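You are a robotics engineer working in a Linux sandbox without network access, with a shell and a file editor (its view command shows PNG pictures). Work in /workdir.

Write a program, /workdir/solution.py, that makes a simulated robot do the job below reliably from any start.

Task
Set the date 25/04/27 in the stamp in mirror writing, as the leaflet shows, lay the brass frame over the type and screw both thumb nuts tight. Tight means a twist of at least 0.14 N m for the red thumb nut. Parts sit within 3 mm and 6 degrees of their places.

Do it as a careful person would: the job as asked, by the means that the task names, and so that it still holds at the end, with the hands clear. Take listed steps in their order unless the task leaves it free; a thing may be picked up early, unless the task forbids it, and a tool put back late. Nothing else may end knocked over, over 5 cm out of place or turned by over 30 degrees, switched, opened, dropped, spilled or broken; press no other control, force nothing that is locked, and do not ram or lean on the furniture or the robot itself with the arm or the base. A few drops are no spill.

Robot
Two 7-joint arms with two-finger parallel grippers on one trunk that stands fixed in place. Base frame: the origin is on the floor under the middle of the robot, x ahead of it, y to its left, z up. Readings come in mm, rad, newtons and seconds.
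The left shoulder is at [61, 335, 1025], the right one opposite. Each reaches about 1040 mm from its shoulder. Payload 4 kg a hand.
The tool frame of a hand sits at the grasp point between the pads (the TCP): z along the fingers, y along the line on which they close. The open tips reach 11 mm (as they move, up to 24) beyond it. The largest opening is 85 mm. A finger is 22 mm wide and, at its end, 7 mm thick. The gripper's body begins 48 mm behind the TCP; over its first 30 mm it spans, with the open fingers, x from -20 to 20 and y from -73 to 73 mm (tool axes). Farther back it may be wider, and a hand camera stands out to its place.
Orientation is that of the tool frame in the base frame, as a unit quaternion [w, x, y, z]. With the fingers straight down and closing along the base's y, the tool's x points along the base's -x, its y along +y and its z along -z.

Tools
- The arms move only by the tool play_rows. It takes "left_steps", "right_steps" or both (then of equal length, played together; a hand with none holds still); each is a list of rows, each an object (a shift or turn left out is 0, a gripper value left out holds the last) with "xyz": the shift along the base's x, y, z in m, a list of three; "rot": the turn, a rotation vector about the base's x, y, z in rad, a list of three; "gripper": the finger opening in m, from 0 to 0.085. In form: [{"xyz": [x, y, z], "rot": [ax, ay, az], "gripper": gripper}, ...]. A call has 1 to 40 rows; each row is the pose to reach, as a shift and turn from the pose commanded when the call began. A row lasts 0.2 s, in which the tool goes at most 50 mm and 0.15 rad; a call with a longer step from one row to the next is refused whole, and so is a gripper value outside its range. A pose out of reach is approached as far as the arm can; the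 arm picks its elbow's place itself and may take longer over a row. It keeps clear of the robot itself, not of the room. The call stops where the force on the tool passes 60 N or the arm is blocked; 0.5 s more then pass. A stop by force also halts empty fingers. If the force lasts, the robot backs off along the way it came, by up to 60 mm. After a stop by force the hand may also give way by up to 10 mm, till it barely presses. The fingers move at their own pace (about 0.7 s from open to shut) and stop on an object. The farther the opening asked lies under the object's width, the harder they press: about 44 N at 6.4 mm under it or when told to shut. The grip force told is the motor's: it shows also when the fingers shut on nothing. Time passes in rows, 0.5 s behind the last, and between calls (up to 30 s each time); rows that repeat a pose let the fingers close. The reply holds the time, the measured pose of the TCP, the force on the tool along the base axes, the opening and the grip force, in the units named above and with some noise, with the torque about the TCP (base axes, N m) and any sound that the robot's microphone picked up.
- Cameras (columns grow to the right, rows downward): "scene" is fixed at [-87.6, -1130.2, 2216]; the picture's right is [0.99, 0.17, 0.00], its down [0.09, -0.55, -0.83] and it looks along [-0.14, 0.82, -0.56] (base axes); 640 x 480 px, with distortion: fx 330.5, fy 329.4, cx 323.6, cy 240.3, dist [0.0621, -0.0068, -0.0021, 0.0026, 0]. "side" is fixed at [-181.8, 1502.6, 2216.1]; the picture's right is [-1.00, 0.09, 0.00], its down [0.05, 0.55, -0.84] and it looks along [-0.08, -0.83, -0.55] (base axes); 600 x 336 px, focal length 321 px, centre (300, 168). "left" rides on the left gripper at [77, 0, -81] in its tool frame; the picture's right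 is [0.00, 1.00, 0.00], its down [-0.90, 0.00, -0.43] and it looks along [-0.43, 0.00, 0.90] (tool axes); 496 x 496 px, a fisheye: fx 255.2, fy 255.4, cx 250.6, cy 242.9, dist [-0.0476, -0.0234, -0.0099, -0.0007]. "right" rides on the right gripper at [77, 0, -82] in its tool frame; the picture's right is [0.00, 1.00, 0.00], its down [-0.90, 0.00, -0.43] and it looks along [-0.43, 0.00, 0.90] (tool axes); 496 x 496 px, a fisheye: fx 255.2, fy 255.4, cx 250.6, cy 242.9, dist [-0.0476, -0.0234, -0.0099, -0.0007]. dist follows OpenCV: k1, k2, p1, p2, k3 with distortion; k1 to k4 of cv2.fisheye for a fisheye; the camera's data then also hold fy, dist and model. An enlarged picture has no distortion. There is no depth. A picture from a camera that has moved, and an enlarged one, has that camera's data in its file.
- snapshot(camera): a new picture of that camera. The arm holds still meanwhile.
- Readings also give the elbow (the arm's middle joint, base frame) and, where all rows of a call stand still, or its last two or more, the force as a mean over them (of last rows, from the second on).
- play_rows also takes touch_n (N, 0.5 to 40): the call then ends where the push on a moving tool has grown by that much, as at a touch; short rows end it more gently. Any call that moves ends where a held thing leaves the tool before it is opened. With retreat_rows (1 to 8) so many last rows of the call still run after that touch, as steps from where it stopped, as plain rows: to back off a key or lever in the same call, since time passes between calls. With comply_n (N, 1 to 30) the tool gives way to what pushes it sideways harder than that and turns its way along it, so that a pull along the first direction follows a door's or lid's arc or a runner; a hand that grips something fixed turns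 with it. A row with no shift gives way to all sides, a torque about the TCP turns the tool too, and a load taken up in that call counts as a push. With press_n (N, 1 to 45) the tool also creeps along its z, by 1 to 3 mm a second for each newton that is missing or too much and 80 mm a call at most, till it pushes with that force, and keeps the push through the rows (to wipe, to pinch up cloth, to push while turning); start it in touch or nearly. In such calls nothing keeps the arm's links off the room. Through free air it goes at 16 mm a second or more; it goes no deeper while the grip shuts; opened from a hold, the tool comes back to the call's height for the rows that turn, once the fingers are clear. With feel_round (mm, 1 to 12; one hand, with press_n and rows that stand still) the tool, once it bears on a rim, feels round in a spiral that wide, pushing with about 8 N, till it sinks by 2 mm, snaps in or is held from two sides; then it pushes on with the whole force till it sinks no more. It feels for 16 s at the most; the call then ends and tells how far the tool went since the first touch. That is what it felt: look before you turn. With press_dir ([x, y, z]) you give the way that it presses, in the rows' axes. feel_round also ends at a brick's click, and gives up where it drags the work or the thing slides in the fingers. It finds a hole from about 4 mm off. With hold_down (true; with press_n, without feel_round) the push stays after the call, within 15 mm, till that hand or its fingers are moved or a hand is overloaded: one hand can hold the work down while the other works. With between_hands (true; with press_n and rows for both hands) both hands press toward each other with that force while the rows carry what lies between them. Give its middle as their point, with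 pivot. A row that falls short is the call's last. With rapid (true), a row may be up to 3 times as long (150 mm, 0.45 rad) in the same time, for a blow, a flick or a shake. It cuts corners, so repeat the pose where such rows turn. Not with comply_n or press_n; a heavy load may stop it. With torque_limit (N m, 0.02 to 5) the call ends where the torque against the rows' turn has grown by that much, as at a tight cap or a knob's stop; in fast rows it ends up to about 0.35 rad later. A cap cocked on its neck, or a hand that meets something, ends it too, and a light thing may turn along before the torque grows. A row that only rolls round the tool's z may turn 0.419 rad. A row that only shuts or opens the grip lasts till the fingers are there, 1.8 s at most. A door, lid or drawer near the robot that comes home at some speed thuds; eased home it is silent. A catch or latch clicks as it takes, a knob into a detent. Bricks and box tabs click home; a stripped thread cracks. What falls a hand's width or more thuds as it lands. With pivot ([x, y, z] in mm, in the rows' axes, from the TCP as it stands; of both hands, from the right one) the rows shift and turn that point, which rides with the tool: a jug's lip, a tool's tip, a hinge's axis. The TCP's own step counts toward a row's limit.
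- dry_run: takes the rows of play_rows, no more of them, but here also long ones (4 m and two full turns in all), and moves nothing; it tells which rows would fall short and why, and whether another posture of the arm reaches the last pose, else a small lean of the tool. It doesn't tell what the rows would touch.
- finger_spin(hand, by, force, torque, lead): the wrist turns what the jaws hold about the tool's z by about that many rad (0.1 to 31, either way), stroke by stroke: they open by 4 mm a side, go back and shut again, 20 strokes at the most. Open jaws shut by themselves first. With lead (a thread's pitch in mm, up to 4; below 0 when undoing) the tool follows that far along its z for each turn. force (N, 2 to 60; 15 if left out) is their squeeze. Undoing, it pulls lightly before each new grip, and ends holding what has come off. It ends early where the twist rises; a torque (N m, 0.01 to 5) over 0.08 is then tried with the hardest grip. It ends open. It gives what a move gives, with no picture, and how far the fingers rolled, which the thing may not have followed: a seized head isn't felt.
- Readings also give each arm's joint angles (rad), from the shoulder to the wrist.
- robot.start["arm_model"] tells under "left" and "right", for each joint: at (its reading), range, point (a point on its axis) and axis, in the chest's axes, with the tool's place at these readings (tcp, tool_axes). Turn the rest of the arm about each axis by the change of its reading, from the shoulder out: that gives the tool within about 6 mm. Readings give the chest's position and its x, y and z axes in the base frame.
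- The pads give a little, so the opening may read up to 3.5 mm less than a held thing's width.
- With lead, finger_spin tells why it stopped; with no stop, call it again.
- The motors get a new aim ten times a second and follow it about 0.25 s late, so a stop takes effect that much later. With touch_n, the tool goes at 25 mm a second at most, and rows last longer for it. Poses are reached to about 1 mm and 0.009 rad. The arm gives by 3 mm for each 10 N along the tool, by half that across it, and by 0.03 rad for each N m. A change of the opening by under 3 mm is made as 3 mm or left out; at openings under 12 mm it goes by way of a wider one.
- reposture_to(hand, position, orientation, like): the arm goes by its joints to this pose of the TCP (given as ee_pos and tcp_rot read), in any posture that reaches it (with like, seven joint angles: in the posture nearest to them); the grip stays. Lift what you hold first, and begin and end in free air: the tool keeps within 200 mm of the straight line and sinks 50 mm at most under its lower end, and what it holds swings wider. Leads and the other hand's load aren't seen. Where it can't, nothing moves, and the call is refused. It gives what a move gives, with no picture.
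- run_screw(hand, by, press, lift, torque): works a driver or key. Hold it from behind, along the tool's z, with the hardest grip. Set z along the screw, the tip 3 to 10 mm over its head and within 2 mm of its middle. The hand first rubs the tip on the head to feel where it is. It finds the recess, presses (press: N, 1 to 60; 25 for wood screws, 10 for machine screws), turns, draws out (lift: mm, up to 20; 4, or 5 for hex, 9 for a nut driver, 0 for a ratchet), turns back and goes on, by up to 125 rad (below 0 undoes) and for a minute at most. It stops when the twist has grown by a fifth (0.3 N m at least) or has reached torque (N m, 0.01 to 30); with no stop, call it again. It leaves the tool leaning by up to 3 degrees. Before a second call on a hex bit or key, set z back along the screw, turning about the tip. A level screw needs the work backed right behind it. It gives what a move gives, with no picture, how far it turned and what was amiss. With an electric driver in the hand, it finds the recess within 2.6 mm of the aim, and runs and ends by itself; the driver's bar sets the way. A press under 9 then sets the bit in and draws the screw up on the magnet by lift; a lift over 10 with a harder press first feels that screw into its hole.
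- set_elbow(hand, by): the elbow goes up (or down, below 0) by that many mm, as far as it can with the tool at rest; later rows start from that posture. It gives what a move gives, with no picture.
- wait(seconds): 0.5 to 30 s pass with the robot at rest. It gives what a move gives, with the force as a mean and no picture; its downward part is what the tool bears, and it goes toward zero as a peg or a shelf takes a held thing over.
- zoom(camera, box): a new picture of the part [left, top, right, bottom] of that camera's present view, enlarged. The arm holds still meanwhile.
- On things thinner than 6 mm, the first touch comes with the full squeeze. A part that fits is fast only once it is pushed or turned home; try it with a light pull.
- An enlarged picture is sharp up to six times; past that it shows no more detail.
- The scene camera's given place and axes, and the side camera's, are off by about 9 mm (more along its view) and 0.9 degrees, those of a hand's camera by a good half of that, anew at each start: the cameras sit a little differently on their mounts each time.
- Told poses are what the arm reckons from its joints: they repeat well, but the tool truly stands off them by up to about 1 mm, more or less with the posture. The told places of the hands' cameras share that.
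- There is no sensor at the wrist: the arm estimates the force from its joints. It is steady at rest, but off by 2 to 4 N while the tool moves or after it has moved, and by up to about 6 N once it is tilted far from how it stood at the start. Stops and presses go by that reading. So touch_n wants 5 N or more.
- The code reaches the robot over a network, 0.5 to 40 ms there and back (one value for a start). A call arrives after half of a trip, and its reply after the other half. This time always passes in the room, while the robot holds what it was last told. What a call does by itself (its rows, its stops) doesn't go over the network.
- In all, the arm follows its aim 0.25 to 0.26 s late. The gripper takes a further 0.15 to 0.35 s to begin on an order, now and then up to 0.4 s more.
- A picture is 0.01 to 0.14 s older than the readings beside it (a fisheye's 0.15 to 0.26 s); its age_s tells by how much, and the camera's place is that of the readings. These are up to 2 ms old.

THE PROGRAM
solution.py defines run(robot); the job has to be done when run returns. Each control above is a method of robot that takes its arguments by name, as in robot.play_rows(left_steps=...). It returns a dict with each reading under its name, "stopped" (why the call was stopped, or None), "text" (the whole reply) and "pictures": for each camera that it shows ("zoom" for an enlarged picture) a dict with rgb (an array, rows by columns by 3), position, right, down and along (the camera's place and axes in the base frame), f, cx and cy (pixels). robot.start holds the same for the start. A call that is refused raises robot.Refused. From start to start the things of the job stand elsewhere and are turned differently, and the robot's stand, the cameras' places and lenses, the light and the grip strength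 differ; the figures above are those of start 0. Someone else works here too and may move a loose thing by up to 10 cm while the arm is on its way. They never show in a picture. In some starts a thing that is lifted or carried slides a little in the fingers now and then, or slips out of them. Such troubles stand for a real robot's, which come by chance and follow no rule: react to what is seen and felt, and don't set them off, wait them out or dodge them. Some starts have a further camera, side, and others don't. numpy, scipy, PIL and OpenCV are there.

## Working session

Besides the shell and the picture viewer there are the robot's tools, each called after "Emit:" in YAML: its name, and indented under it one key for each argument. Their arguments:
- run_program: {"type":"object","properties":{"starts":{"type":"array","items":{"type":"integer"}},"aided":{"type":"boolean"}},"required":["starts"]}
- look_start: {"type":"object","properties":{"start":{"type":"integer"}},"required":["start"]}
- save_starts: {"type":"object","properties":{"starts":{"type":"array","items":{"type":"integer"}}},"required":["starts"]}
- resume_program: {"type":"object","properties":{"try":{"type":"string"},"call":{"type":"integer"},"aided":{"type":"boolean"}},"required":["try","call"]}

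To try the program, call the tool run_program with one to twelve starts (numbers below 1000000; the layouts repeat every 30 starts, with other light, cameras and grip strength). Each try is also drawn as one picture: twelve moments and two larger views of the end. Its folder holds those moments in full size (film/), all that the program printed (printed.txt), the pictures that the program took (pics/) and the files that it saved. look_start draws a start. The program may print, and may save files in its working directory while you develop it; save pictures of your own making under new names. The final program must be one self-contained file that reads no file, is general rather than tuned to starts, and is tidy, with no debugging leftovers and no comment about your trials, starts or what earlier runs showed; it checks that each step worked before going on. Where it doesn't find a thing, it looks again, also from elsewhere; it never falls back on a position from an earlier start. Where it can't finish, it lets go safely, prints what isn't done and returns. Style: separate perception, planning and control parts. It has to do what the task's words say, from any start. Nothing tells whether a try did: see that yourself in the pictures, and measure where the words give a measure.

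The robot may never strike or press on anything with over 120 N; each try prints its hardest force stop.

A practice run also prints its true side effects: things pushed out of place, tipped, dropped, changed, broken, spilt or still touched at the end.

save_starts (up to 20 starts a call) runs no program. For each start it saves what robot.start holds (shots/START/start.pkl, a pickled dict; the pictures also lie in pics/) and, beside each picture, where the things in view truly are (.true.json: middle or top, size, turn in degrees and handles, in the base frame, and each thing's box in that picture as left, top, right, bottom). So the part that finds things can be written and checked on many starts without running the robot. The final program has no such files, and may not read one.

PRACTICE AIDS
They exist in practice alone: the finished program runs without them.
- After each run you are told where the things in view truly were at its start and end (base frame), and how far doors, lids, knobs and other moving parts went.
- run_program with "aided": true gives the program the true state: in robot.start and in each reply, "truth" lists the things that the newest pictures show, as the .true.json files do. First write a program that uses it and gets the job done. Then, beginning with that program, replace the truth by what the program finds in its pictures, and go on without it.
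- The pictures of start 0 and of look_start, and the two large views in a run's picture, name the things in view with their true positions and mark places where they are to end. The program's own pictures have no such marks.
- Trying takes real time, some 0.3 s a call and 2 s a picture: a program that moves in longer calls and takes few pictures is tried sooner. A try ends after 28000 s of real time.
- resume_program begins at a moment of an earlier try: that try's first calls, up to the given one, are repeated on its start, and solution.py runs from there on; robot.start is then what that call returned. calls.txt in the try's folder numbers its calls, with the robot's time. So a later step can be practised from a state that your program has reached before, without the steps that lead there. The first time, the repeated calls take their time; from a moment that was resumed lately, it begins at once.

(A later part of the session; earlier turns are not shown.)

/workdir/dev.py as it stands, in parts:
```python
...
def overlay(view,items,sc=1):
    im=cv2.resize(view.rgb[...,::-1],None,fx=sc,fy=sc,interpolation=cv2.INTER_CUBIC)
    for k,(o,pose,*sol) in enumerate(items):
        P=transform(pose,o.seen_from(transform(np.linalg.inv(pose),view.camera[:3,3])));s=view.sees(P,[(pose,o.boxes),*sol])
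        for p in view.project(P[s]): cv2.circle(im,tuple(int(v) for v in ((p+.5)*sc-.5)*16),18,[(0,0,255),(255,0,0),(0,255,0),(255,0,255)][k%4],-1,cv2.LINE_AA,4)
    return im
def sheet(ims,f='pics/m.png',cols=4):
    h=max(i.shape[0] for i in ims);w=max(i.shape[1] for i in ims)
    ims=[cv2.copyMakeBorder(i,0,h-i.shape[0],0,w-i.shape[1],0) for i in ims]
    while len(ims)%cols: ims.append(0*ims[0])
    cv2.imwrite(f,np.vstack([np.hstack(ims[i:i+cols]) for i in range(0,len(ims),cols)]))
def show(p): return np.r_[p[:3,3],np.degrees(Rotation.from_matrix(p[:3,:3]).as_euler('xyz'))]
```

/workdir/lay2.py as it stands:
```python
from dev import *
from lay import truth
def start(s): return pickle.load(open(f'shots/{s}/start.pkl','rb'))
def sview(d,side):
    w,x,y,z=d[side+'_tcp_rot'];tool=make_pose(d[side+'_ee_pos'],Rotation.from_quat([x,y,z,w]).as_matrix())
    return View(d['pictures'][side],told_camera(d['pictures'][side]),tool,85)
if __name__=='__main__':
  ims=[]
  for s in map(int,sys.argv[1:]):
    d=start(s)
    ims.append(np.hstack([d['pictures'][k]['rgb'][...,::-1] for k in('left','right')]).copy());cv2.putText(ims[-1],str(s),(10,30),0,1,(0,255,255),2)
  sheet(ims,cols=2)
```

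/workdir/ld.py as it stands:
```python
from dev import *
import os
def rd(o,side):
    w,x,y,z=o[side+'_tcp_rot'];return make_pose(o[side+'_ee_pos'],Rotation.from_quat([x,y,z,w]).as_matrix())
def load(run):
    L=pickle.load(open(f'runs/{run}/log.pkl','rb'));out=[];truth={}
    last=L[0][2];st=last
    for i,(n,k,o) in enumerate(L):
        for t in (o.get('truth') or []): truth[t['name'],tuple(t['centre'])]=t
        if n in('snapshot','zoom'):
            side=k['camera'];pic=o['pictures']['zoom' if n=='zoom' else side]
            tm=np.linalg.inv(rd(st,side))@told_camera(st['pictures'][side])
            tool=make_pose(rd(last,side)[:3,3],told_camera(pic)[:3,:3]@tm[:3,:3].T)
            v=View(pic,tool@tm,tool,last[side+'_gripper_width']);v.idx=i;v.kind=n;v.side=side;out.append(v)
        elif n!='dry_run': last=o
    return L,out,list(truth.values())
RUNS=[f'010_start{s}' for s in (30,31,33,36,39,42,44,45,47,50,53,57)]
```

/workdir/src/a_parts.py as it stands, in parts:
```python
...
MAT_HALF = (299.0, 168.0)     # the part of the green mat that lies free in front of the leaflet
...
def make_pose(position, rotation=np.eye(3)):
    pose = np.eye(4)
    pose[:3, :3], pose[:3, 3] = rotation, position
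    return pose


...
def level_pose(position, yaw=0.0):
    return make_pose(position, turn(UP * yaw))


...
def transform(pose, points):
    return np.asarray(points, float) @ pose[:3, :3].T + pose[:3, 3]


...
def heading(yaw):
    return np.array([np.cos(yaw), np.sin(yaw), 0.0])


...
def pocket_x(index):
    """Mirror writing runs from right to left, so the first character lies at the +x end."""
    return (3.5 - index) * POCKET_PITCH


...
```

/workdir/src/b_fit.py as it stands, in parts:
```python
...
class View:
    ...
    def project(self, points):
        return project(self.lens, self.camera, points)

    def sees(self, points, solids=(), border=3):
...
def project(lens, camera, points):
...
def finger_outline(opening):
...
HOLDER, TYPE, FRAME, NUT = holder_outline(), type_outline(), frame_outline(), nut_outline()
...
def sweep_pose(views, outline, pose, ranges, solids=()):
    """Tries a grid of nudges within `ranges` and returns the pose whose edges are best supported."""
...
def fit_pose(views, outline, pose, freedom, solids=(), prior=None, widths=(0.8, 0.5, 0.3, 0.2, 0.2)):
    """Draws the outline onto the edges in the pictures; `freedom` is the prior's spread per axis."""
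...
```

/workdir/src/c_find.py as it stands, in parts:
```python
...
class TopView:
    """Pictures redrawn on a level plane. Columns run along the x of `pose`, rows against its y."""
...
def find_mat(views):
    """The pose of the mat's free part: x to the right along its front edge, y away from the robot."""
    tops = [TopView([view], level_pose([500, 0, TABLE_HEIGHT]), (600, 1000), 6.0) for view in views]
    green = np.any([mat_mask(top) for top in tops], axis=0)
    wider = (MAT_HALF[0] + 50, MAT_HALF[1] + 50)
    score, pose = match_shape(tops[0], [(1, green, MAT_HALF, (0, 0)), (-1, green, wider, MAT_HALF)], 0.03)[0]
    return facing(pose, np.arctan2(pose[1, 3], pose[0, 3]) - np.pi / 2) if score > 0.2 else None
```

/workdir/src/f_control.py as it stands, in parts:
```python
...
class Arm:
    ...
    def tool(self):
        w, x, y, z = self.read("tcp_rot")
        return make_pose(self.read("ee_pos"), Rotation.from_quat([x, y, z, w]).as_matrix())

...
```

View /workdir/pics/m.png

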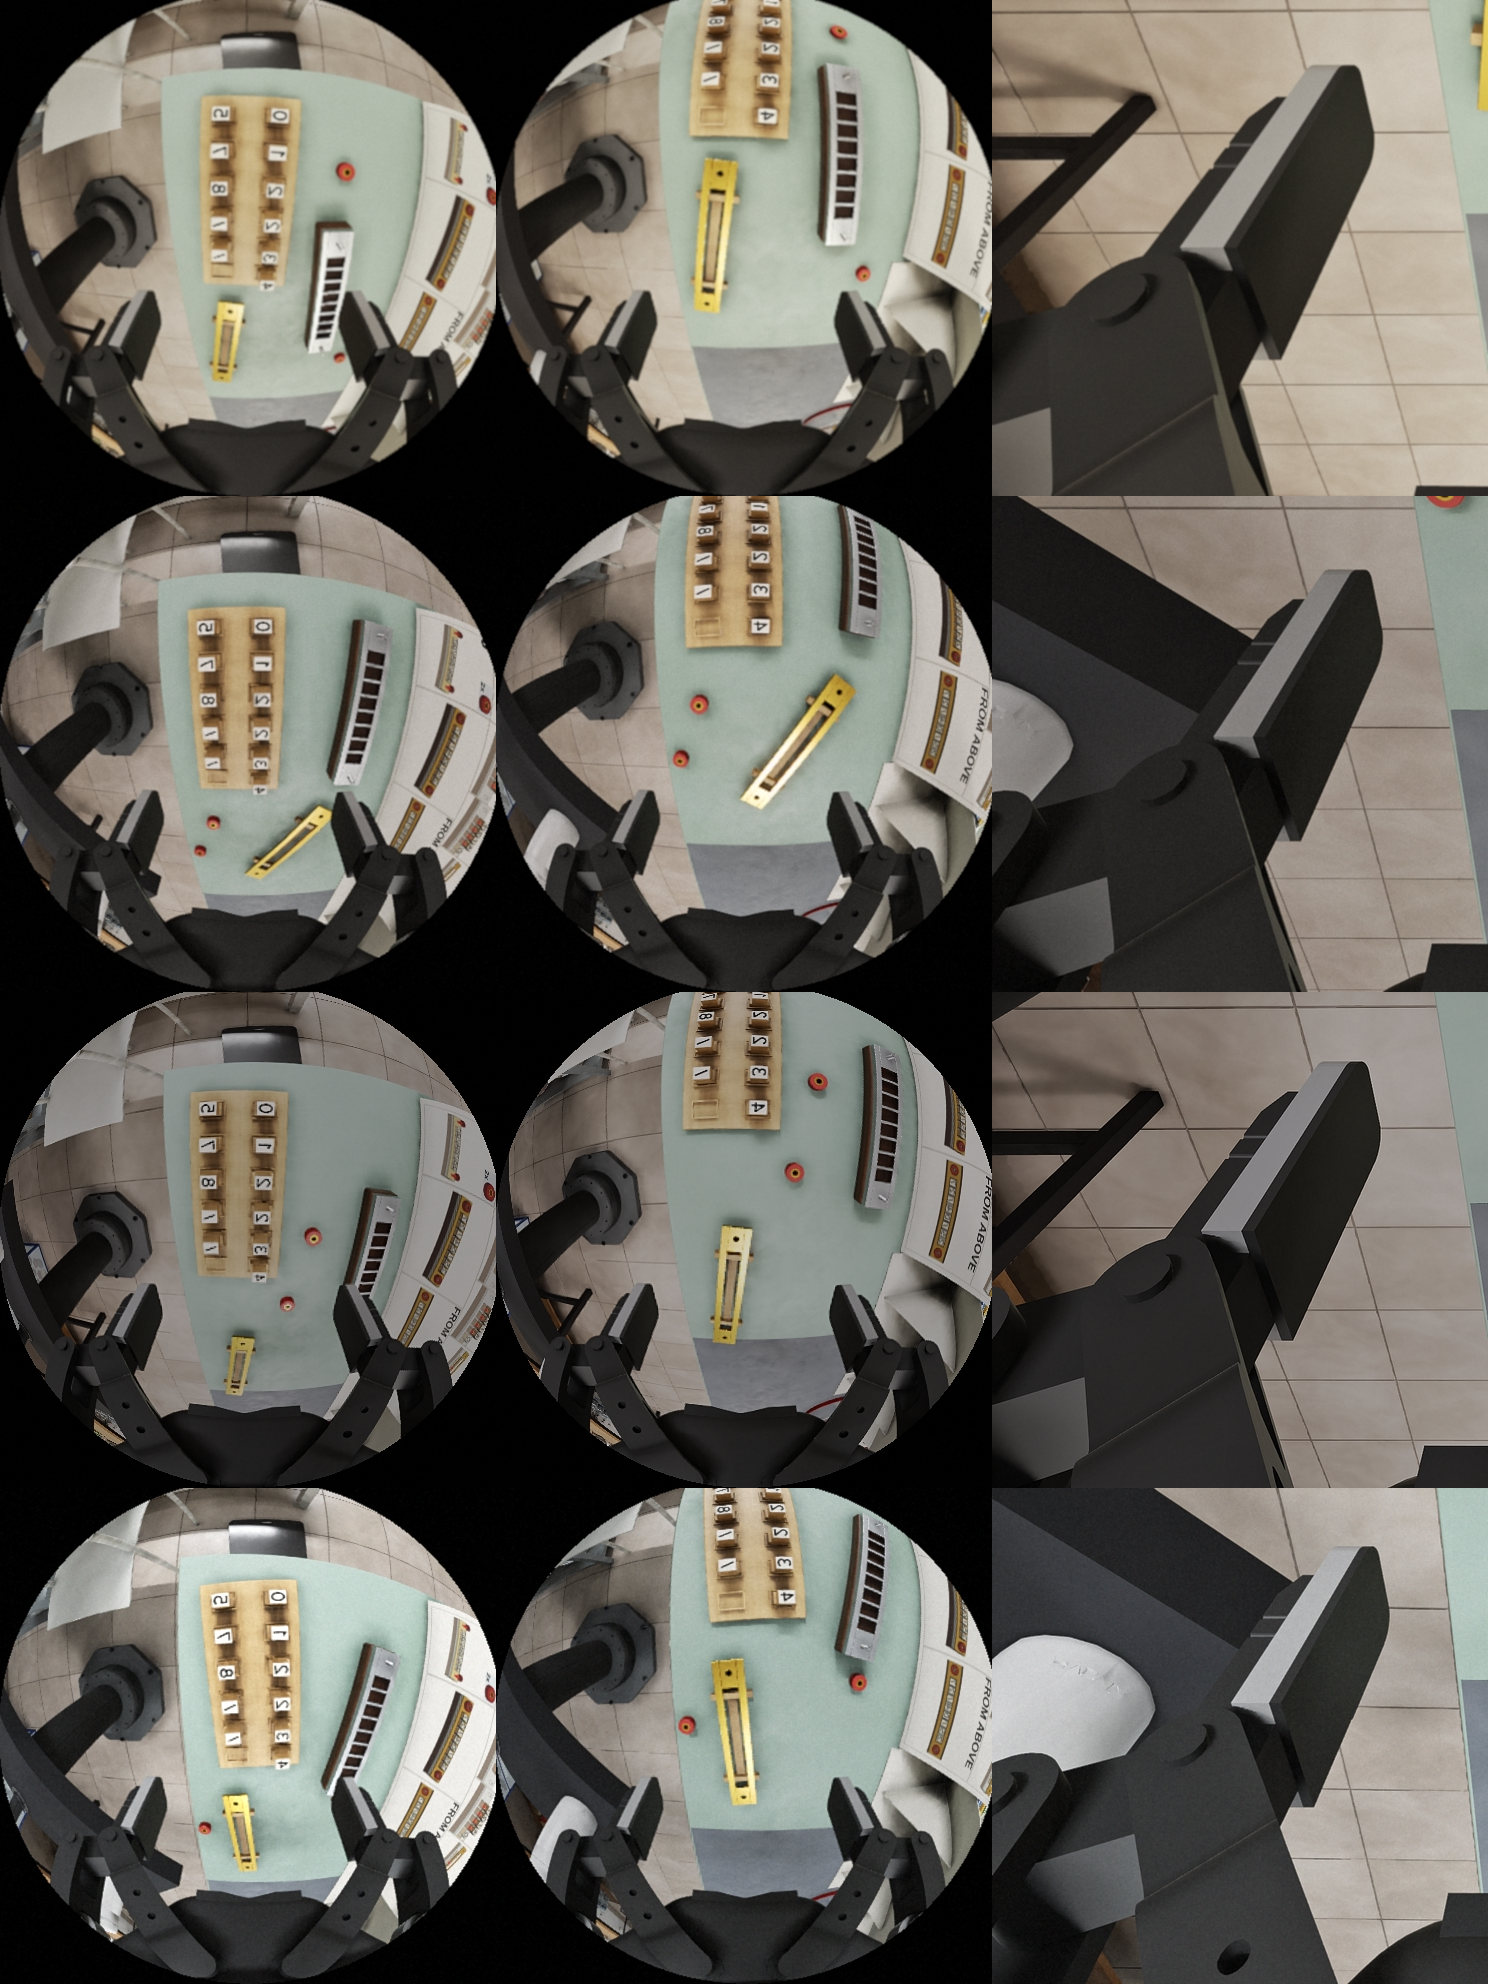

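```bash
cd /workdir && cat > t4.py <<'E'
from ld import *
from lay2 import sview
ims=[];D={}
for r in RUNS:
    L,V,T=load(r);st=L[0][2]
    mat=find_mat([sview(st,s) for s in('left','right')])
    S=[v for v in V if v.kind=='snapshot']
    D[r]=(mat,V,T)
    top=TopView(S,mat@make_pose([60,0,15]),(420,230),2.0)
    ims.append(top.rgb[...,::-1].astype('u1'))
    print(r,show(mat))
sheet(ims,cols=3)
pickle.dump({r:D[r][0] for r in D},open('mats.pkl','wb'))
E
python3 t4.py
```

```text
010_start30 [716.   150.   720.     0.     0.   -90.62]
010_start31 [710.   198.   720.     0.     0.   -92.34]
010_start33 [440.   510.   720.     0.     0.   -45.93]
010_start36 [ 584.   -438.    720.      0.      0.   -135.31]
010_start39 [ 536.   -408.    720.      0.      0.   -135.31]
010_start42 [ 572.   -444.    720.      0.      0.   -135.31]
010_start44 [764.   246.   720.     0.     0.   -90.62]
010_start45 [668.   144.   720.     0.     0.   -90.62]
010_start47 [434.   498.   720.     0.     0.   -45.93]
010_start50 [ 530.   -396.    720.      0.      0.   -133.59]
010_start53 [ 578.   -438.    720.      0.      0.   -135.31]
010_start57 [668.   246.   720.     0.     0.   -90.62]
```

View /workdir/pics/m.png

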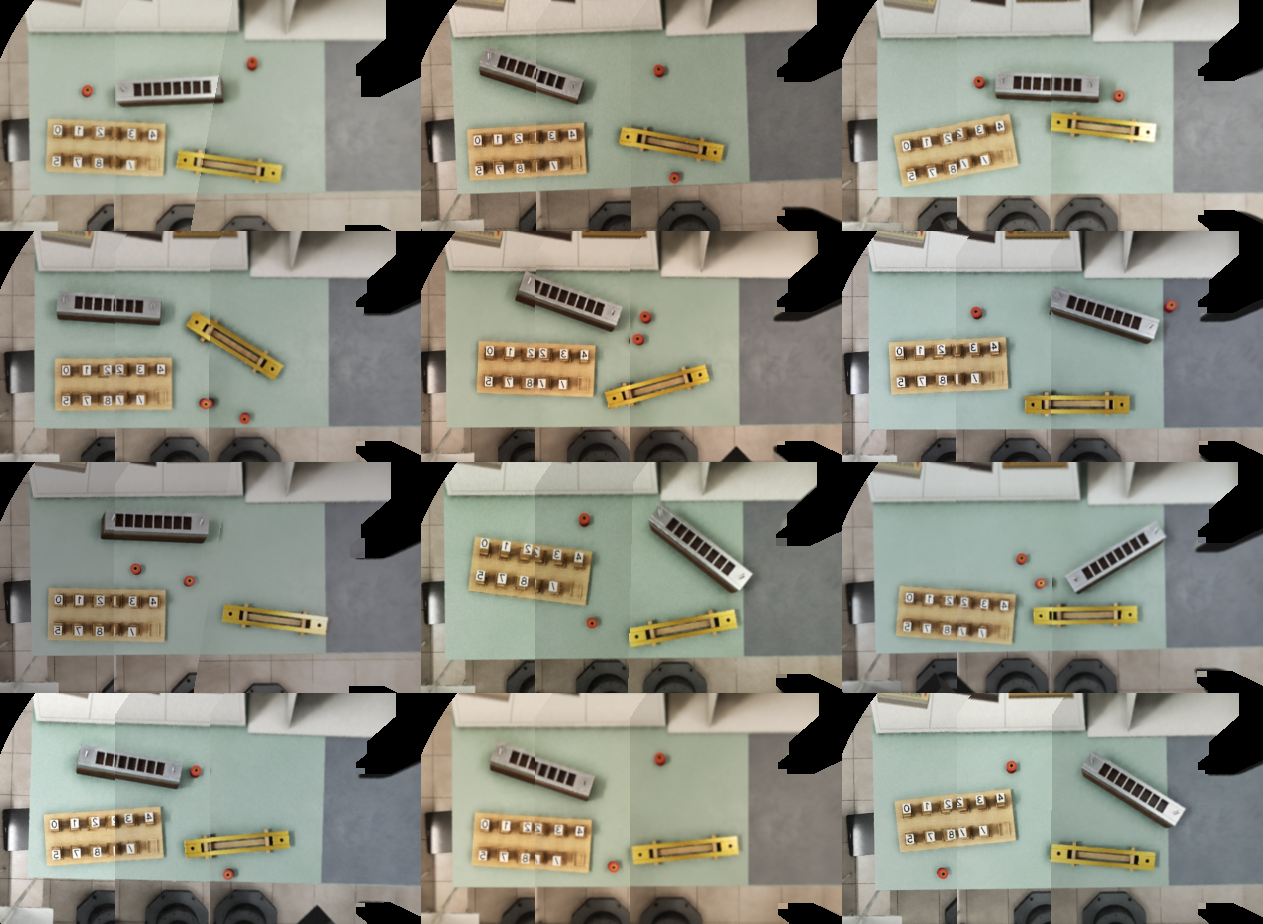

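```bash
cd /workdir && cat > t5.py <<'E'
from ld import *
from collections import Counter
M=pickle.load(open('mats.pkl','rb'))
for r in RUNS:
    L,V,T=load(r);mat=M[r];S=[v for v in V if v.kind=='snapshot']
    c=Counter(t['name'] for t in T); odd={k:v for k,v in c.items() if v>(2 if k in('two type','slash type','red thumb nut') else 1)}
    def tp(name,z): return [level_pose([*t['centre'][:2],z],np.radians(t['yaw'])) for t in T if t['name']==name]
    def col(P,pts):
        out=[]
        for v in S:
            p=transform(P,pts);s=v.sees(p)
            if s.all():
                u=v.project(p).round().astype(int);out.append(np.median(v.rgb[u[:,1],u[:,0]],0))
        return np.array(out,float)
    ms=[]
    for v in S:
        top=TopView([v],mat,MAT_HALF,4.0);ms.append(np.median(top.rgb[top.seen],0))
    m=np.mean(ms,0)
    f=lambda c:(lambda l:np.c_[l[:,0]-l[:,1],l[:,1]-l[:,2],l[:,1]].round(2).tolist())(np.log((c+8)/(m+8)))
    print(r,odd,np.array(ms).round().tolist())
    print('  frame',f(col(tp('brass clamp frame',735)[0],[[x,y,0] for x in range(-100,100,10) for y in(-13.5,13.5)])))
    print('  holder',f(col(tp('date stamp holder',753.6)[0],[[x,y,0] for x in (-99,-78,78,99) for y in(-13,-8,8,13)])),'pocket',f(col(tp('date stamp holder',753.6)[0],[[pocket_x(i),0,0] for i in range(8)])))
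    print('  rack',f(col(tp('type rack',728)[0],[[x,0,0] for x in range(-100,100,10)])),'nut',f(col(tp('red thumb nut',732)[0],[8*heading(a) for a in range(7)])))
    print('  grey',f(col(mat,[[350,y,0] for y in range(-100,100,10)])),'face',f(col(tp('one type',759)[0],[[x,y,0] for x in (-5,5) for y in(-4,0,4)])))
E
python3 t5.py
```

```text
010_start30 {} [[177.0, 183.0, 166.0], [181.0, 188.0, 170.0], [170.0, 179.0, 163.0]]
  frame [[0.14, 0.53, 0.14], [0.18, 0.78, -0.09]]
  holder [[0.04, -0.06, 0.19], [0.04, -0.06, 0.09]] pocket [[0.31, 0.1, -1.58], [0.31, 0.11, -1.39]]
  rack [[0.14, 0.18, -0.01]] nut [[0.46, 0.33, -0.5], [0.21, 0.2, -0.58]]Traceback (most recent call last):
  File "/workdir/t5.py", line 24, in <module>
    print('  grey',f(col(mat,[[350,y,0] for y in range(-100,100,10)])),'face',f(col(tp('one type',759)[0],[[x,y,0] for x in (-5,5) for y in(-4,0,4)])))
                   ~^^^^^^^^^^^^^^^^^^^^^^^^^^^^^^^^^^^^^^^^^^^^^^^^^^
  File "/workdir/t5.py", line 19, in <lambda>
    f=lambda c:(lambda l:np.c_[l[:,0]-l[:,1],l[:,1]-l[:,2],l[:,1]].round(2).tolist())(np.log((c+8)/(m+8)))
                                                                                             ~~~~~^^~~~~
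ValueError: operands could not be broadcast together with shapes (0,) (3,) 
```

```bash
cd /workdir && sed -i 's/return np.array(out,float)/return np.array(out,float).reshape(-1,3)/; s/\[\[350,y,0\] for y in range(-100,100,10)\]/[[330,y,0] for y in range(-100,0,10)]/' t5.py && python3 t5.py | cut -c1-230
```

```text
010_start30 {} [[177.0, 183.0, 166.0], [181.0, 188.0, 170.0], [170.0, 179.0, 163.0]]
  frame [[0.14, 0.53, 0.14], [0.18, 0.78, -0.09]]
  holder [[0.04, -0.06, 0.19], [0.04, -0.06, 0.09]] pocket [[0.31, 0.1, -1.58], [0.31, 0.11, -1.39]]
  rack [[0.14, 0.18, -0.01]] nut [[0.46, 0.33, -0.5], [0.21, 0.2, -0.58]]
  grey [[0.06, -0.05, -0.22], [0.05, -0.07, -0.19]] face [[0.16, 0.08, -0.48]]
010_start31 {} [[161.0, 162.0, 138.0], [153.0, 158.0, 137.0], [147.0, 155.0, 136.0]]
  frame [[0.19, 0.54, 0.12], [0.26, 0.55, -0.25]]
  holder [[0.08, -0.09, 0.05]] pocket [[0.42, 0.09, -1.5]]
  rack [[0.23, 0.25, 0.05]] nut [[0.81, 0.07, -0.75], [1.09, 0.1, -1.0], [0.92, 0.25, -0.99]]
  grey [[0.06, -0.1, -0.49], [0.05, -0.11, -0.42]] face [[0.13, -0.03, 0.2]]
010_start33 {} [[176.0, 186.0, 172.0], [181.0, 189.0, 174.0], [174.0, 186.0, 173.0]]
  frame [[0.05, -0.0, 0.3], [0.18, 0.53, -0.2]]
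  holder [[0.04, -0.06, -0.16]] pocket [[0.2, -0.0, -1.66], [0.06, -0.07, -0.06]]
  rack [[0.14, 0.21, 0.02]] nut [[0.14, 0.05, -0.41], [0.16, 0.07, -0.47]]
  grey [[0.05, -0.07, -0.3], [0.05, -0.07, -0.22]] face [[0.16, 0.05, -0.31]]
010_start36 {} [[156.0, 164.0, 149.0], [161.0, 170.0, 158.0], [151.0, 164.0, 152.0]]
  frame [[0.09, 0.09, 0.35], [0.31, 0.92, -0.28]]
  holder [[0.06, -0.07, -0.07]] pocket [[0.37, 0.08, -1.62]]
  rack [[0.19, 0.2, -0.0]] nut [[0.58, 0.01, -0.52], [0.75, 0.19, -0.65], [0.99, 0.09, -0.91]]
  grey [[0.07, -0.09, -0.31], [0.05, -0.09, -0.27]] face [[0.09, -0.05, 0.23]]
010_start39 {} [[167.0, 167.0, 142.0], [173.0, 170.0, 145.0], [165.0, 170.0, 147.0]]
  frame [[0.05, 0.34, 0.35], [0.23, 0.7, -0.03]]
  holder [] pocket [[0.41, 0.1, -1.86]]
  rack [[0.19, 0.2, 0.02]] nut [[0.02, -0.02, -0.04], [0.0, -0.01, -0.03], [0.29, 0.02, -0.49]]
  grey [[0.05, -0.11, -0.34], [0.05, -0.11, -0.27]] face [[0.22, 0.11, -0.14], [0.33, 0.26, -0.34]]
010_start42 {} [[174.0, 188.0, 178.0], [162.0, 178.0, 170.0], [150.0, 166.0, 159.0]]
  frame [[-0.03, 0.28, -0.38], [-0.05, 0.22, -0.45]]
  holder [[0.06, -0.05, 0.05], [0.01, -0.03, -0.13]] pocket [[0.33, 0.07, -1.93]]
  rack [[0.2, 0.22, 0.04]] nut [[0.06, 0.01, -1.64], [0.14, -0.11, -0.58]]
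  grey [[0.07, -0.09, -0.37], [0.05, -0.1, -0.32]] face [[0.12, 0.01, 0.18]]
010_start44 {} [[130.0, 135.0, 128.0], [141.0, 148.0, 140.0], [142.0, 152.0, 146.0]]
  frame [[0.15, 0.44, 0.21], [0.2, 0.85, -0.01]]
  holder [[0.06, -0.06, -0.09]] pocket [[0.42, 0.06, -1.79]]
  rack [[0.16, 0.2, -0.05]] nut [[0.6, 0.04, -0.5], [0.93, 0.01, -0.8]]
  grey [[0.04, -0.07, -0.31], [0.04, -0.08, -0.19]] face [[0.08, -0.03, 0.19]]
010_start45 {} [[163.0, 175.0, 152.0], [142.0, 154.0, 134.0], [152.0, 166.0, 145.0]]
  frame [[0.24, 0.64, -0.08], [0.26, 0.84, -0.07]]
  holder [[0.07, -0.07, -0.03], [0.07, -0.09, 0.07]] pocket [[0.13, -0.03, -0.48]]
  rack [[0.21, 0.25, 0.05]] nut [[0.49, 0.02, -0.33], [0.02, 0.06, -0.5]]
  grey [[0.07, -0.09, -0.47], [0.05, -0.08, -0.28]] face [[0.2, 0.08, 0.02]]
010_start47 {} [[156.0, 168.0, 157.0], [156.0, 172.0, 162.0], [151.0, 167.0, 158.0]]
  frame [[0.14, 0.49, 0.23], [0.2, 0.77, -0.06]]
  holder [[0.05, -0.07, 0.02]] pocket [[0.3, 0.02, -1.66]]
  rack [[0.19, 0.23, -0.01]] nut [[0.12, 0.04, -0.15], [0.52, 0.2, -0.39], [0.13, -0.0, -0.14]]
  grey [[0.05, -0.1, -0.36], [0.04, -0.1, -0.25]] face [[0.09, -0.03, 0.19]]
010_start50 {} [[180.0, 196.0, 182.0], [163.0, 179.0, 169.0], [158.0, 176.0, 169.0]]
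  frame [[0.18, 0.46, 0.18], [0.22, 0.84, -0.08]]
  holder [] pocket []
  rack [[0.19, 0.19, 0.1]] nut [[0.18, 0.01, -0.13], [0.68, 0.2, -0.62], [0.85, 0.02, -0.76]]
  grey [[0.04, -0.09, -0.47], [0.04, -0.11, -0.35]] face [[0.11, -0.03, 0.27]]
010_start53 {} [[184.0, 184.0, 155.0], [182.0, 185.0, 157.0], [164.0, 170.0, 147.0]]
  frame [[0.14, 0.58, 0.19], [0.21, 0.74, -0.12]]
  holder [[0.06, -0.09, -0.01]] pocket [[0.37, 0.17, -1.35]]
  rack [[0.18, 0.22, 0.05]] nut [[0.87, 0.17, -1.04], [0.78, 0.1, -1.34]]
  grey [[0.07, -0.08, -0.4], [0.07, -0.08, -0.35]] face [[0.06, -0.08, 0.29]]
010_start57 {} [[171.0, 184.0, 171.0], [176.0, 193.0, 181.0], [150.0, 166.0, 156.0]]
  frame [[0.18, 0.61, 0.13], [0.22, 0.81, -0.14]]
  holder [[0.07, -0.06, 0.09]] pocket [[0.22, 0.05, -1.38]]
  rack [[0.18, 0.2, 0.01]] nut [[0.74, 0.29, -0.59]]
  grey [[0.03, -0.1, -0.35], [0.01, -0.1, -0.38]] face [[0.18, 0.07, -0.05]]
```

```bash
cd /workdir && cat >> ld.py <<'E'
def calib(V,verbose=False):
    Z=[v for v in V if v.kind=='zoom'][:2];o=finger_outline(Z[0].opening)
    for v in Z:v.solids=[]
    p=sweep_pose(Z,o,Z[0].tool,[10,10,10,0,0,0]);p=sweep_pose(Z,o,p,[2,2,2,0,0,0])
    f=fit_pose(Z,o,p,[10,10,10,.012,.012,.012],prior=Z[0].tool,widths=(.8,.6,.4,.3,.2,.15,.15))
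    if verbose:print('cal',show(np.linalg.inv(Z[0].tool)@f.pose),round(f.quality,2),f.count)
    mount=np.linalg.inv(f.pose)@Z[0].camera
    for v in V: v.camera=v.tool@mount
    return f
E
cat > t6.py <<'E'
from ld import *
ims=[]
for r in RUNS:
    L,V,T=load(r);print(r,end=' ');calib(V,True)
    def tp(name,z): return [level_pose([*t['centre'][:2],z],np.radians(t['yaw'])) for t in T if t['name']==name]
    H=tp('date stamp holder',753.6)[0];v=V[-4]
    f=fit_pose([v],HOLDER,sweep_pose([v],HOLDER,H,[4,4,0,0,0,.03]),[3,3,3,0,0,.05]);print('   holder',show(np.linalg.inv(H)@f.pose),round(f.quality,2),f.count,end='')
    F=tp('brass clamp frame',735)[0];v=V[5]
    f=fit_pose([v],FRAME,sweep_pose([v],FRAME,F,[4,4,0,0,0,.03]),[3,3,3,0,0,.05]);print('   frame',show(np.linalg.inv(F)@f.pose),round(f.quality,2),f.count)
    R=tp('type rack',759)[0]
    if len(ims)<4: ims+=[TopView(V[-3:-2],R,(125,60),.35).rgb[...,::-1].astype('u1'),TopView(V[-2:],R,(125,60),.35).rgb[...,::-1].astype('u1')]
sheet(ims,cols=2)
E
time python3 t6.py
```

```text
010_start30 cal [ 3.11 -0.76 -5.38 -0.37  0.39 -0.05] 1.0 100
   holder [-0.79  0.15 -0.29 -0.   -0.   -0.04] 0.86 245   frame [ 0.3   0.07 -1.14  0.    0.    0.05] 0.85 212
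010_start31 cal [-2.63  1.17  0.69 -0.65 -0.41 -0.14] 0.96 100
   holder [-0.42 -0.32 -1.02  0.    0.   -0.27] 0.97 245   frame [-0.53  0.62 -0.63 -0.    0.    0.11] 0.93 212
010_start33 cal [-5.7   0.89 -4.8  -0.25 -0.44  0.33] 0.95 100
   holder [-0.16  0.44 -0.11 -0.   -0.   -0.7 ] 1.0 228   frame [-0.04  0.12  0.48 -0.    0.    0.13] 0.96 202
010_start36 cal [-2.79 -1.54 -0.13 -0.15  0.16  0.29] 1.0 100
   holder [-0.02 -0.14  0.39  0.   -0.    0.06] 0.95 239   frame [-0.82  0.05 -0.1   0.    0.   -0.03] 0.92 212
010_start39 cal [ 2.85 -4.74  2.11 -0.1   0.8   0.18] 0.93 100
   holder [-0.35  0.22 -0.05 -0.   -0.   -0.24] 1.0 246   frame [-0.51  0.02 -0.36  0.    0.    0.38] 0.93 212
010_start42 cal [ 2.35 -6.28 -2.09  0.22  0.16  0.15] 0.99 100
   holder [-1.22 -0.42  0.36 -0.    0.    0.21] 1.0 243   frame [ 0.86 -0.04  0.28  0.   -0.   -0.16] 0.9 212
010_start44 cal [-0.1  -1.51 -2.03 -0.17 -0.2   0.06] 1.0 100
   holder [ 0.16 -0.09  0.36  0.    0.   -0.12] 0.96 188   frame [ 0.3   0.93 -0.15  0.    0.    0.25] 0.91 212
010_start45 cal [ 8.53 -1.18  4.53  0.06  0.03  0.01] 0.47 100
   holder [ 0.44  1.92 -0.6   0.   -0.    0.36] 0.41 219   frame [-2.93  1.91  0.41  0.    0.    0.01] 0.34 202
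010_start47 cal [-3.12 -2.32  9.47 -0.11  0.07 -0.03] 0.96 100
   holder [-0.38  0.91  0.14  0.    0.    0.25] 0.96 246   frame [ 0.16 -0.22 -0.42  0.    0.    0.03] 0.92 212
010_start50 cal [-1.83 -0.83  3.3   0.06  0.38  0.39] 1.0 100
   holder [-0.83  0.4   1.32  0.    0.    0.15] 0.98 246   frame [-0.31  1.39  0.44 -0.    0.   -0.16] 0.92 212
010_start53 cal [ 1.51  1.33 -5.73 -0.41 -0.26  0.13] 1.0 100
   holder [ 0.57 -0.15  0.61  0.    0.   -0.46] 0.81 236   frame [-0.02  0.15 -0.06  0.   -0.   -0.53] 0.9 212
010_start57 cal [-2.95 -1.17 -1.37 -0.18  0.07 -0.07] 0.97 100
   holder [-0.73 -1.39  0.19 -0.   -0.    0.15] 0.98 241   frame [-0.77 -0.83 -0.14 -0.   -0.    0.59] 0.91 212
real	0m6.626s
user	0m11.102s
sys	0m0.470s
```

View /workdir/pics/m.png

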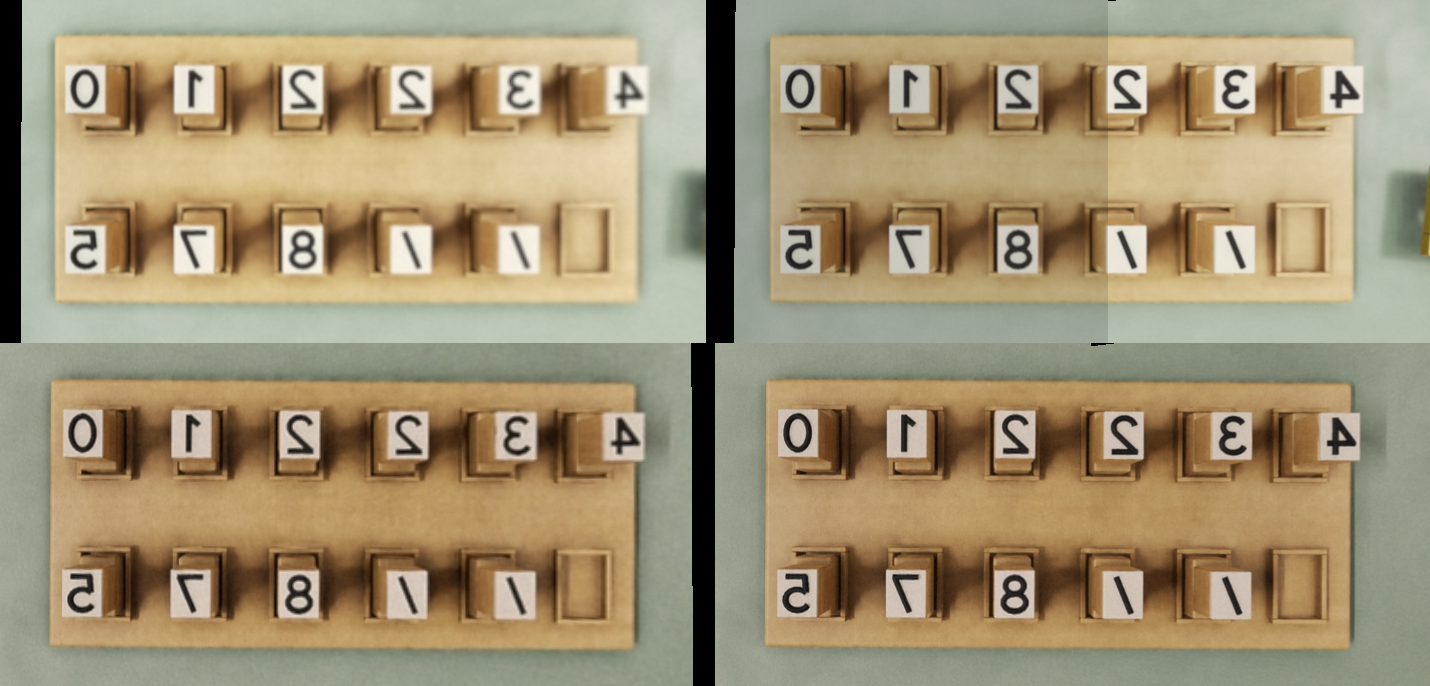

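```bash
cd /workdir && cat > t7.py <<'E'
from ld import *
L,V,T=load('010_start45');Z=V[2:4];o=finger_outline(Z[0].opening)
for v in Z:v.solids=[]
for rng in (10,14,18):
    p=sweep_pose(Z,o,Z[0].tool,[rng,rng,rng,0,0,0]);p=sweep_pose(Z,o,p,[3,3,3,0,0,0])
    f=fit_pose(Z,o,p,[10,10,10,.012,.012,.012],prior=Z[0].tool,widths=(.8,.6,.4,.3,.2,.15,.15))
    print('cal',show(np.linalg.inv(Z[0].tool)@f.pose),round(f.quality,2),f.count)
ims=[overlay(v,[(o,f.pose),(o,v.tool)]) for v in Z]
# mean glyphs
G={}
for r in RUNS:
    if r.endswith('45'):continue
    L,V,T=load(r);calib(V)
    for t in T:
        if t['name'].endswith(' type'):
            P=level_pose([*t['centre'][:2],759],np.radians(t['yaw']))
            f=fit_pose(V[-2:],TYPE,sweep_pose(V[-2:],TYPE,P,[3,3,0,0,0,0]),[3,3,.3,0,0,.05])
            g=TopView(V[-2:],f.pose,(8,10),.1).rgb.mean(2);g/=np.percentile(g,85)
            G.setdefault(t['name'],[]).append(g)
row=[]
for k in sorted(G):
    g=(np.median(G[k],0)*230).clip(0,255).astype('u1');g=cv2.cvtColor(g,cv2.COLOR_GRAY2BGR)
    for x in range(0,161,20): g[::4,x]=(0,0,255)
    for y in range(0,201,20): g[y,::4]=(0,0,255)
    row.append(g)
pickle.dump({k:np.median(G[k],0) for k in G},open('glyphs.pkl','wb'))
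a=np.hstack(row);b=np.hstack(ims);b=cv2.copyMakeBorder(b,0,0,0,a.shape[1]-b.shape[1],0)
cv2.imwrite('pics/m.png',np.vstack([b,a]));print(sorted(G))
E
time python3 t7.py
```

```text
cal [ 8.54 -1.2   4.59  0.09  0.04 -0.02] 0.48 100
cal [  8.52  -1.13 -12.71  -0.11   0.06   0.06] 0.99 100
cal [  8.52  -1.17 -12.73  -0.16   0.07  -0.07] 0.99 100
['eight type', 'five type', 'four type', 'one type', 'seven type', 'slash type', 'three type', 'two type', 'zero type']
real	0m13.775s
user	0m26.157s
sys	0m0.196s
```

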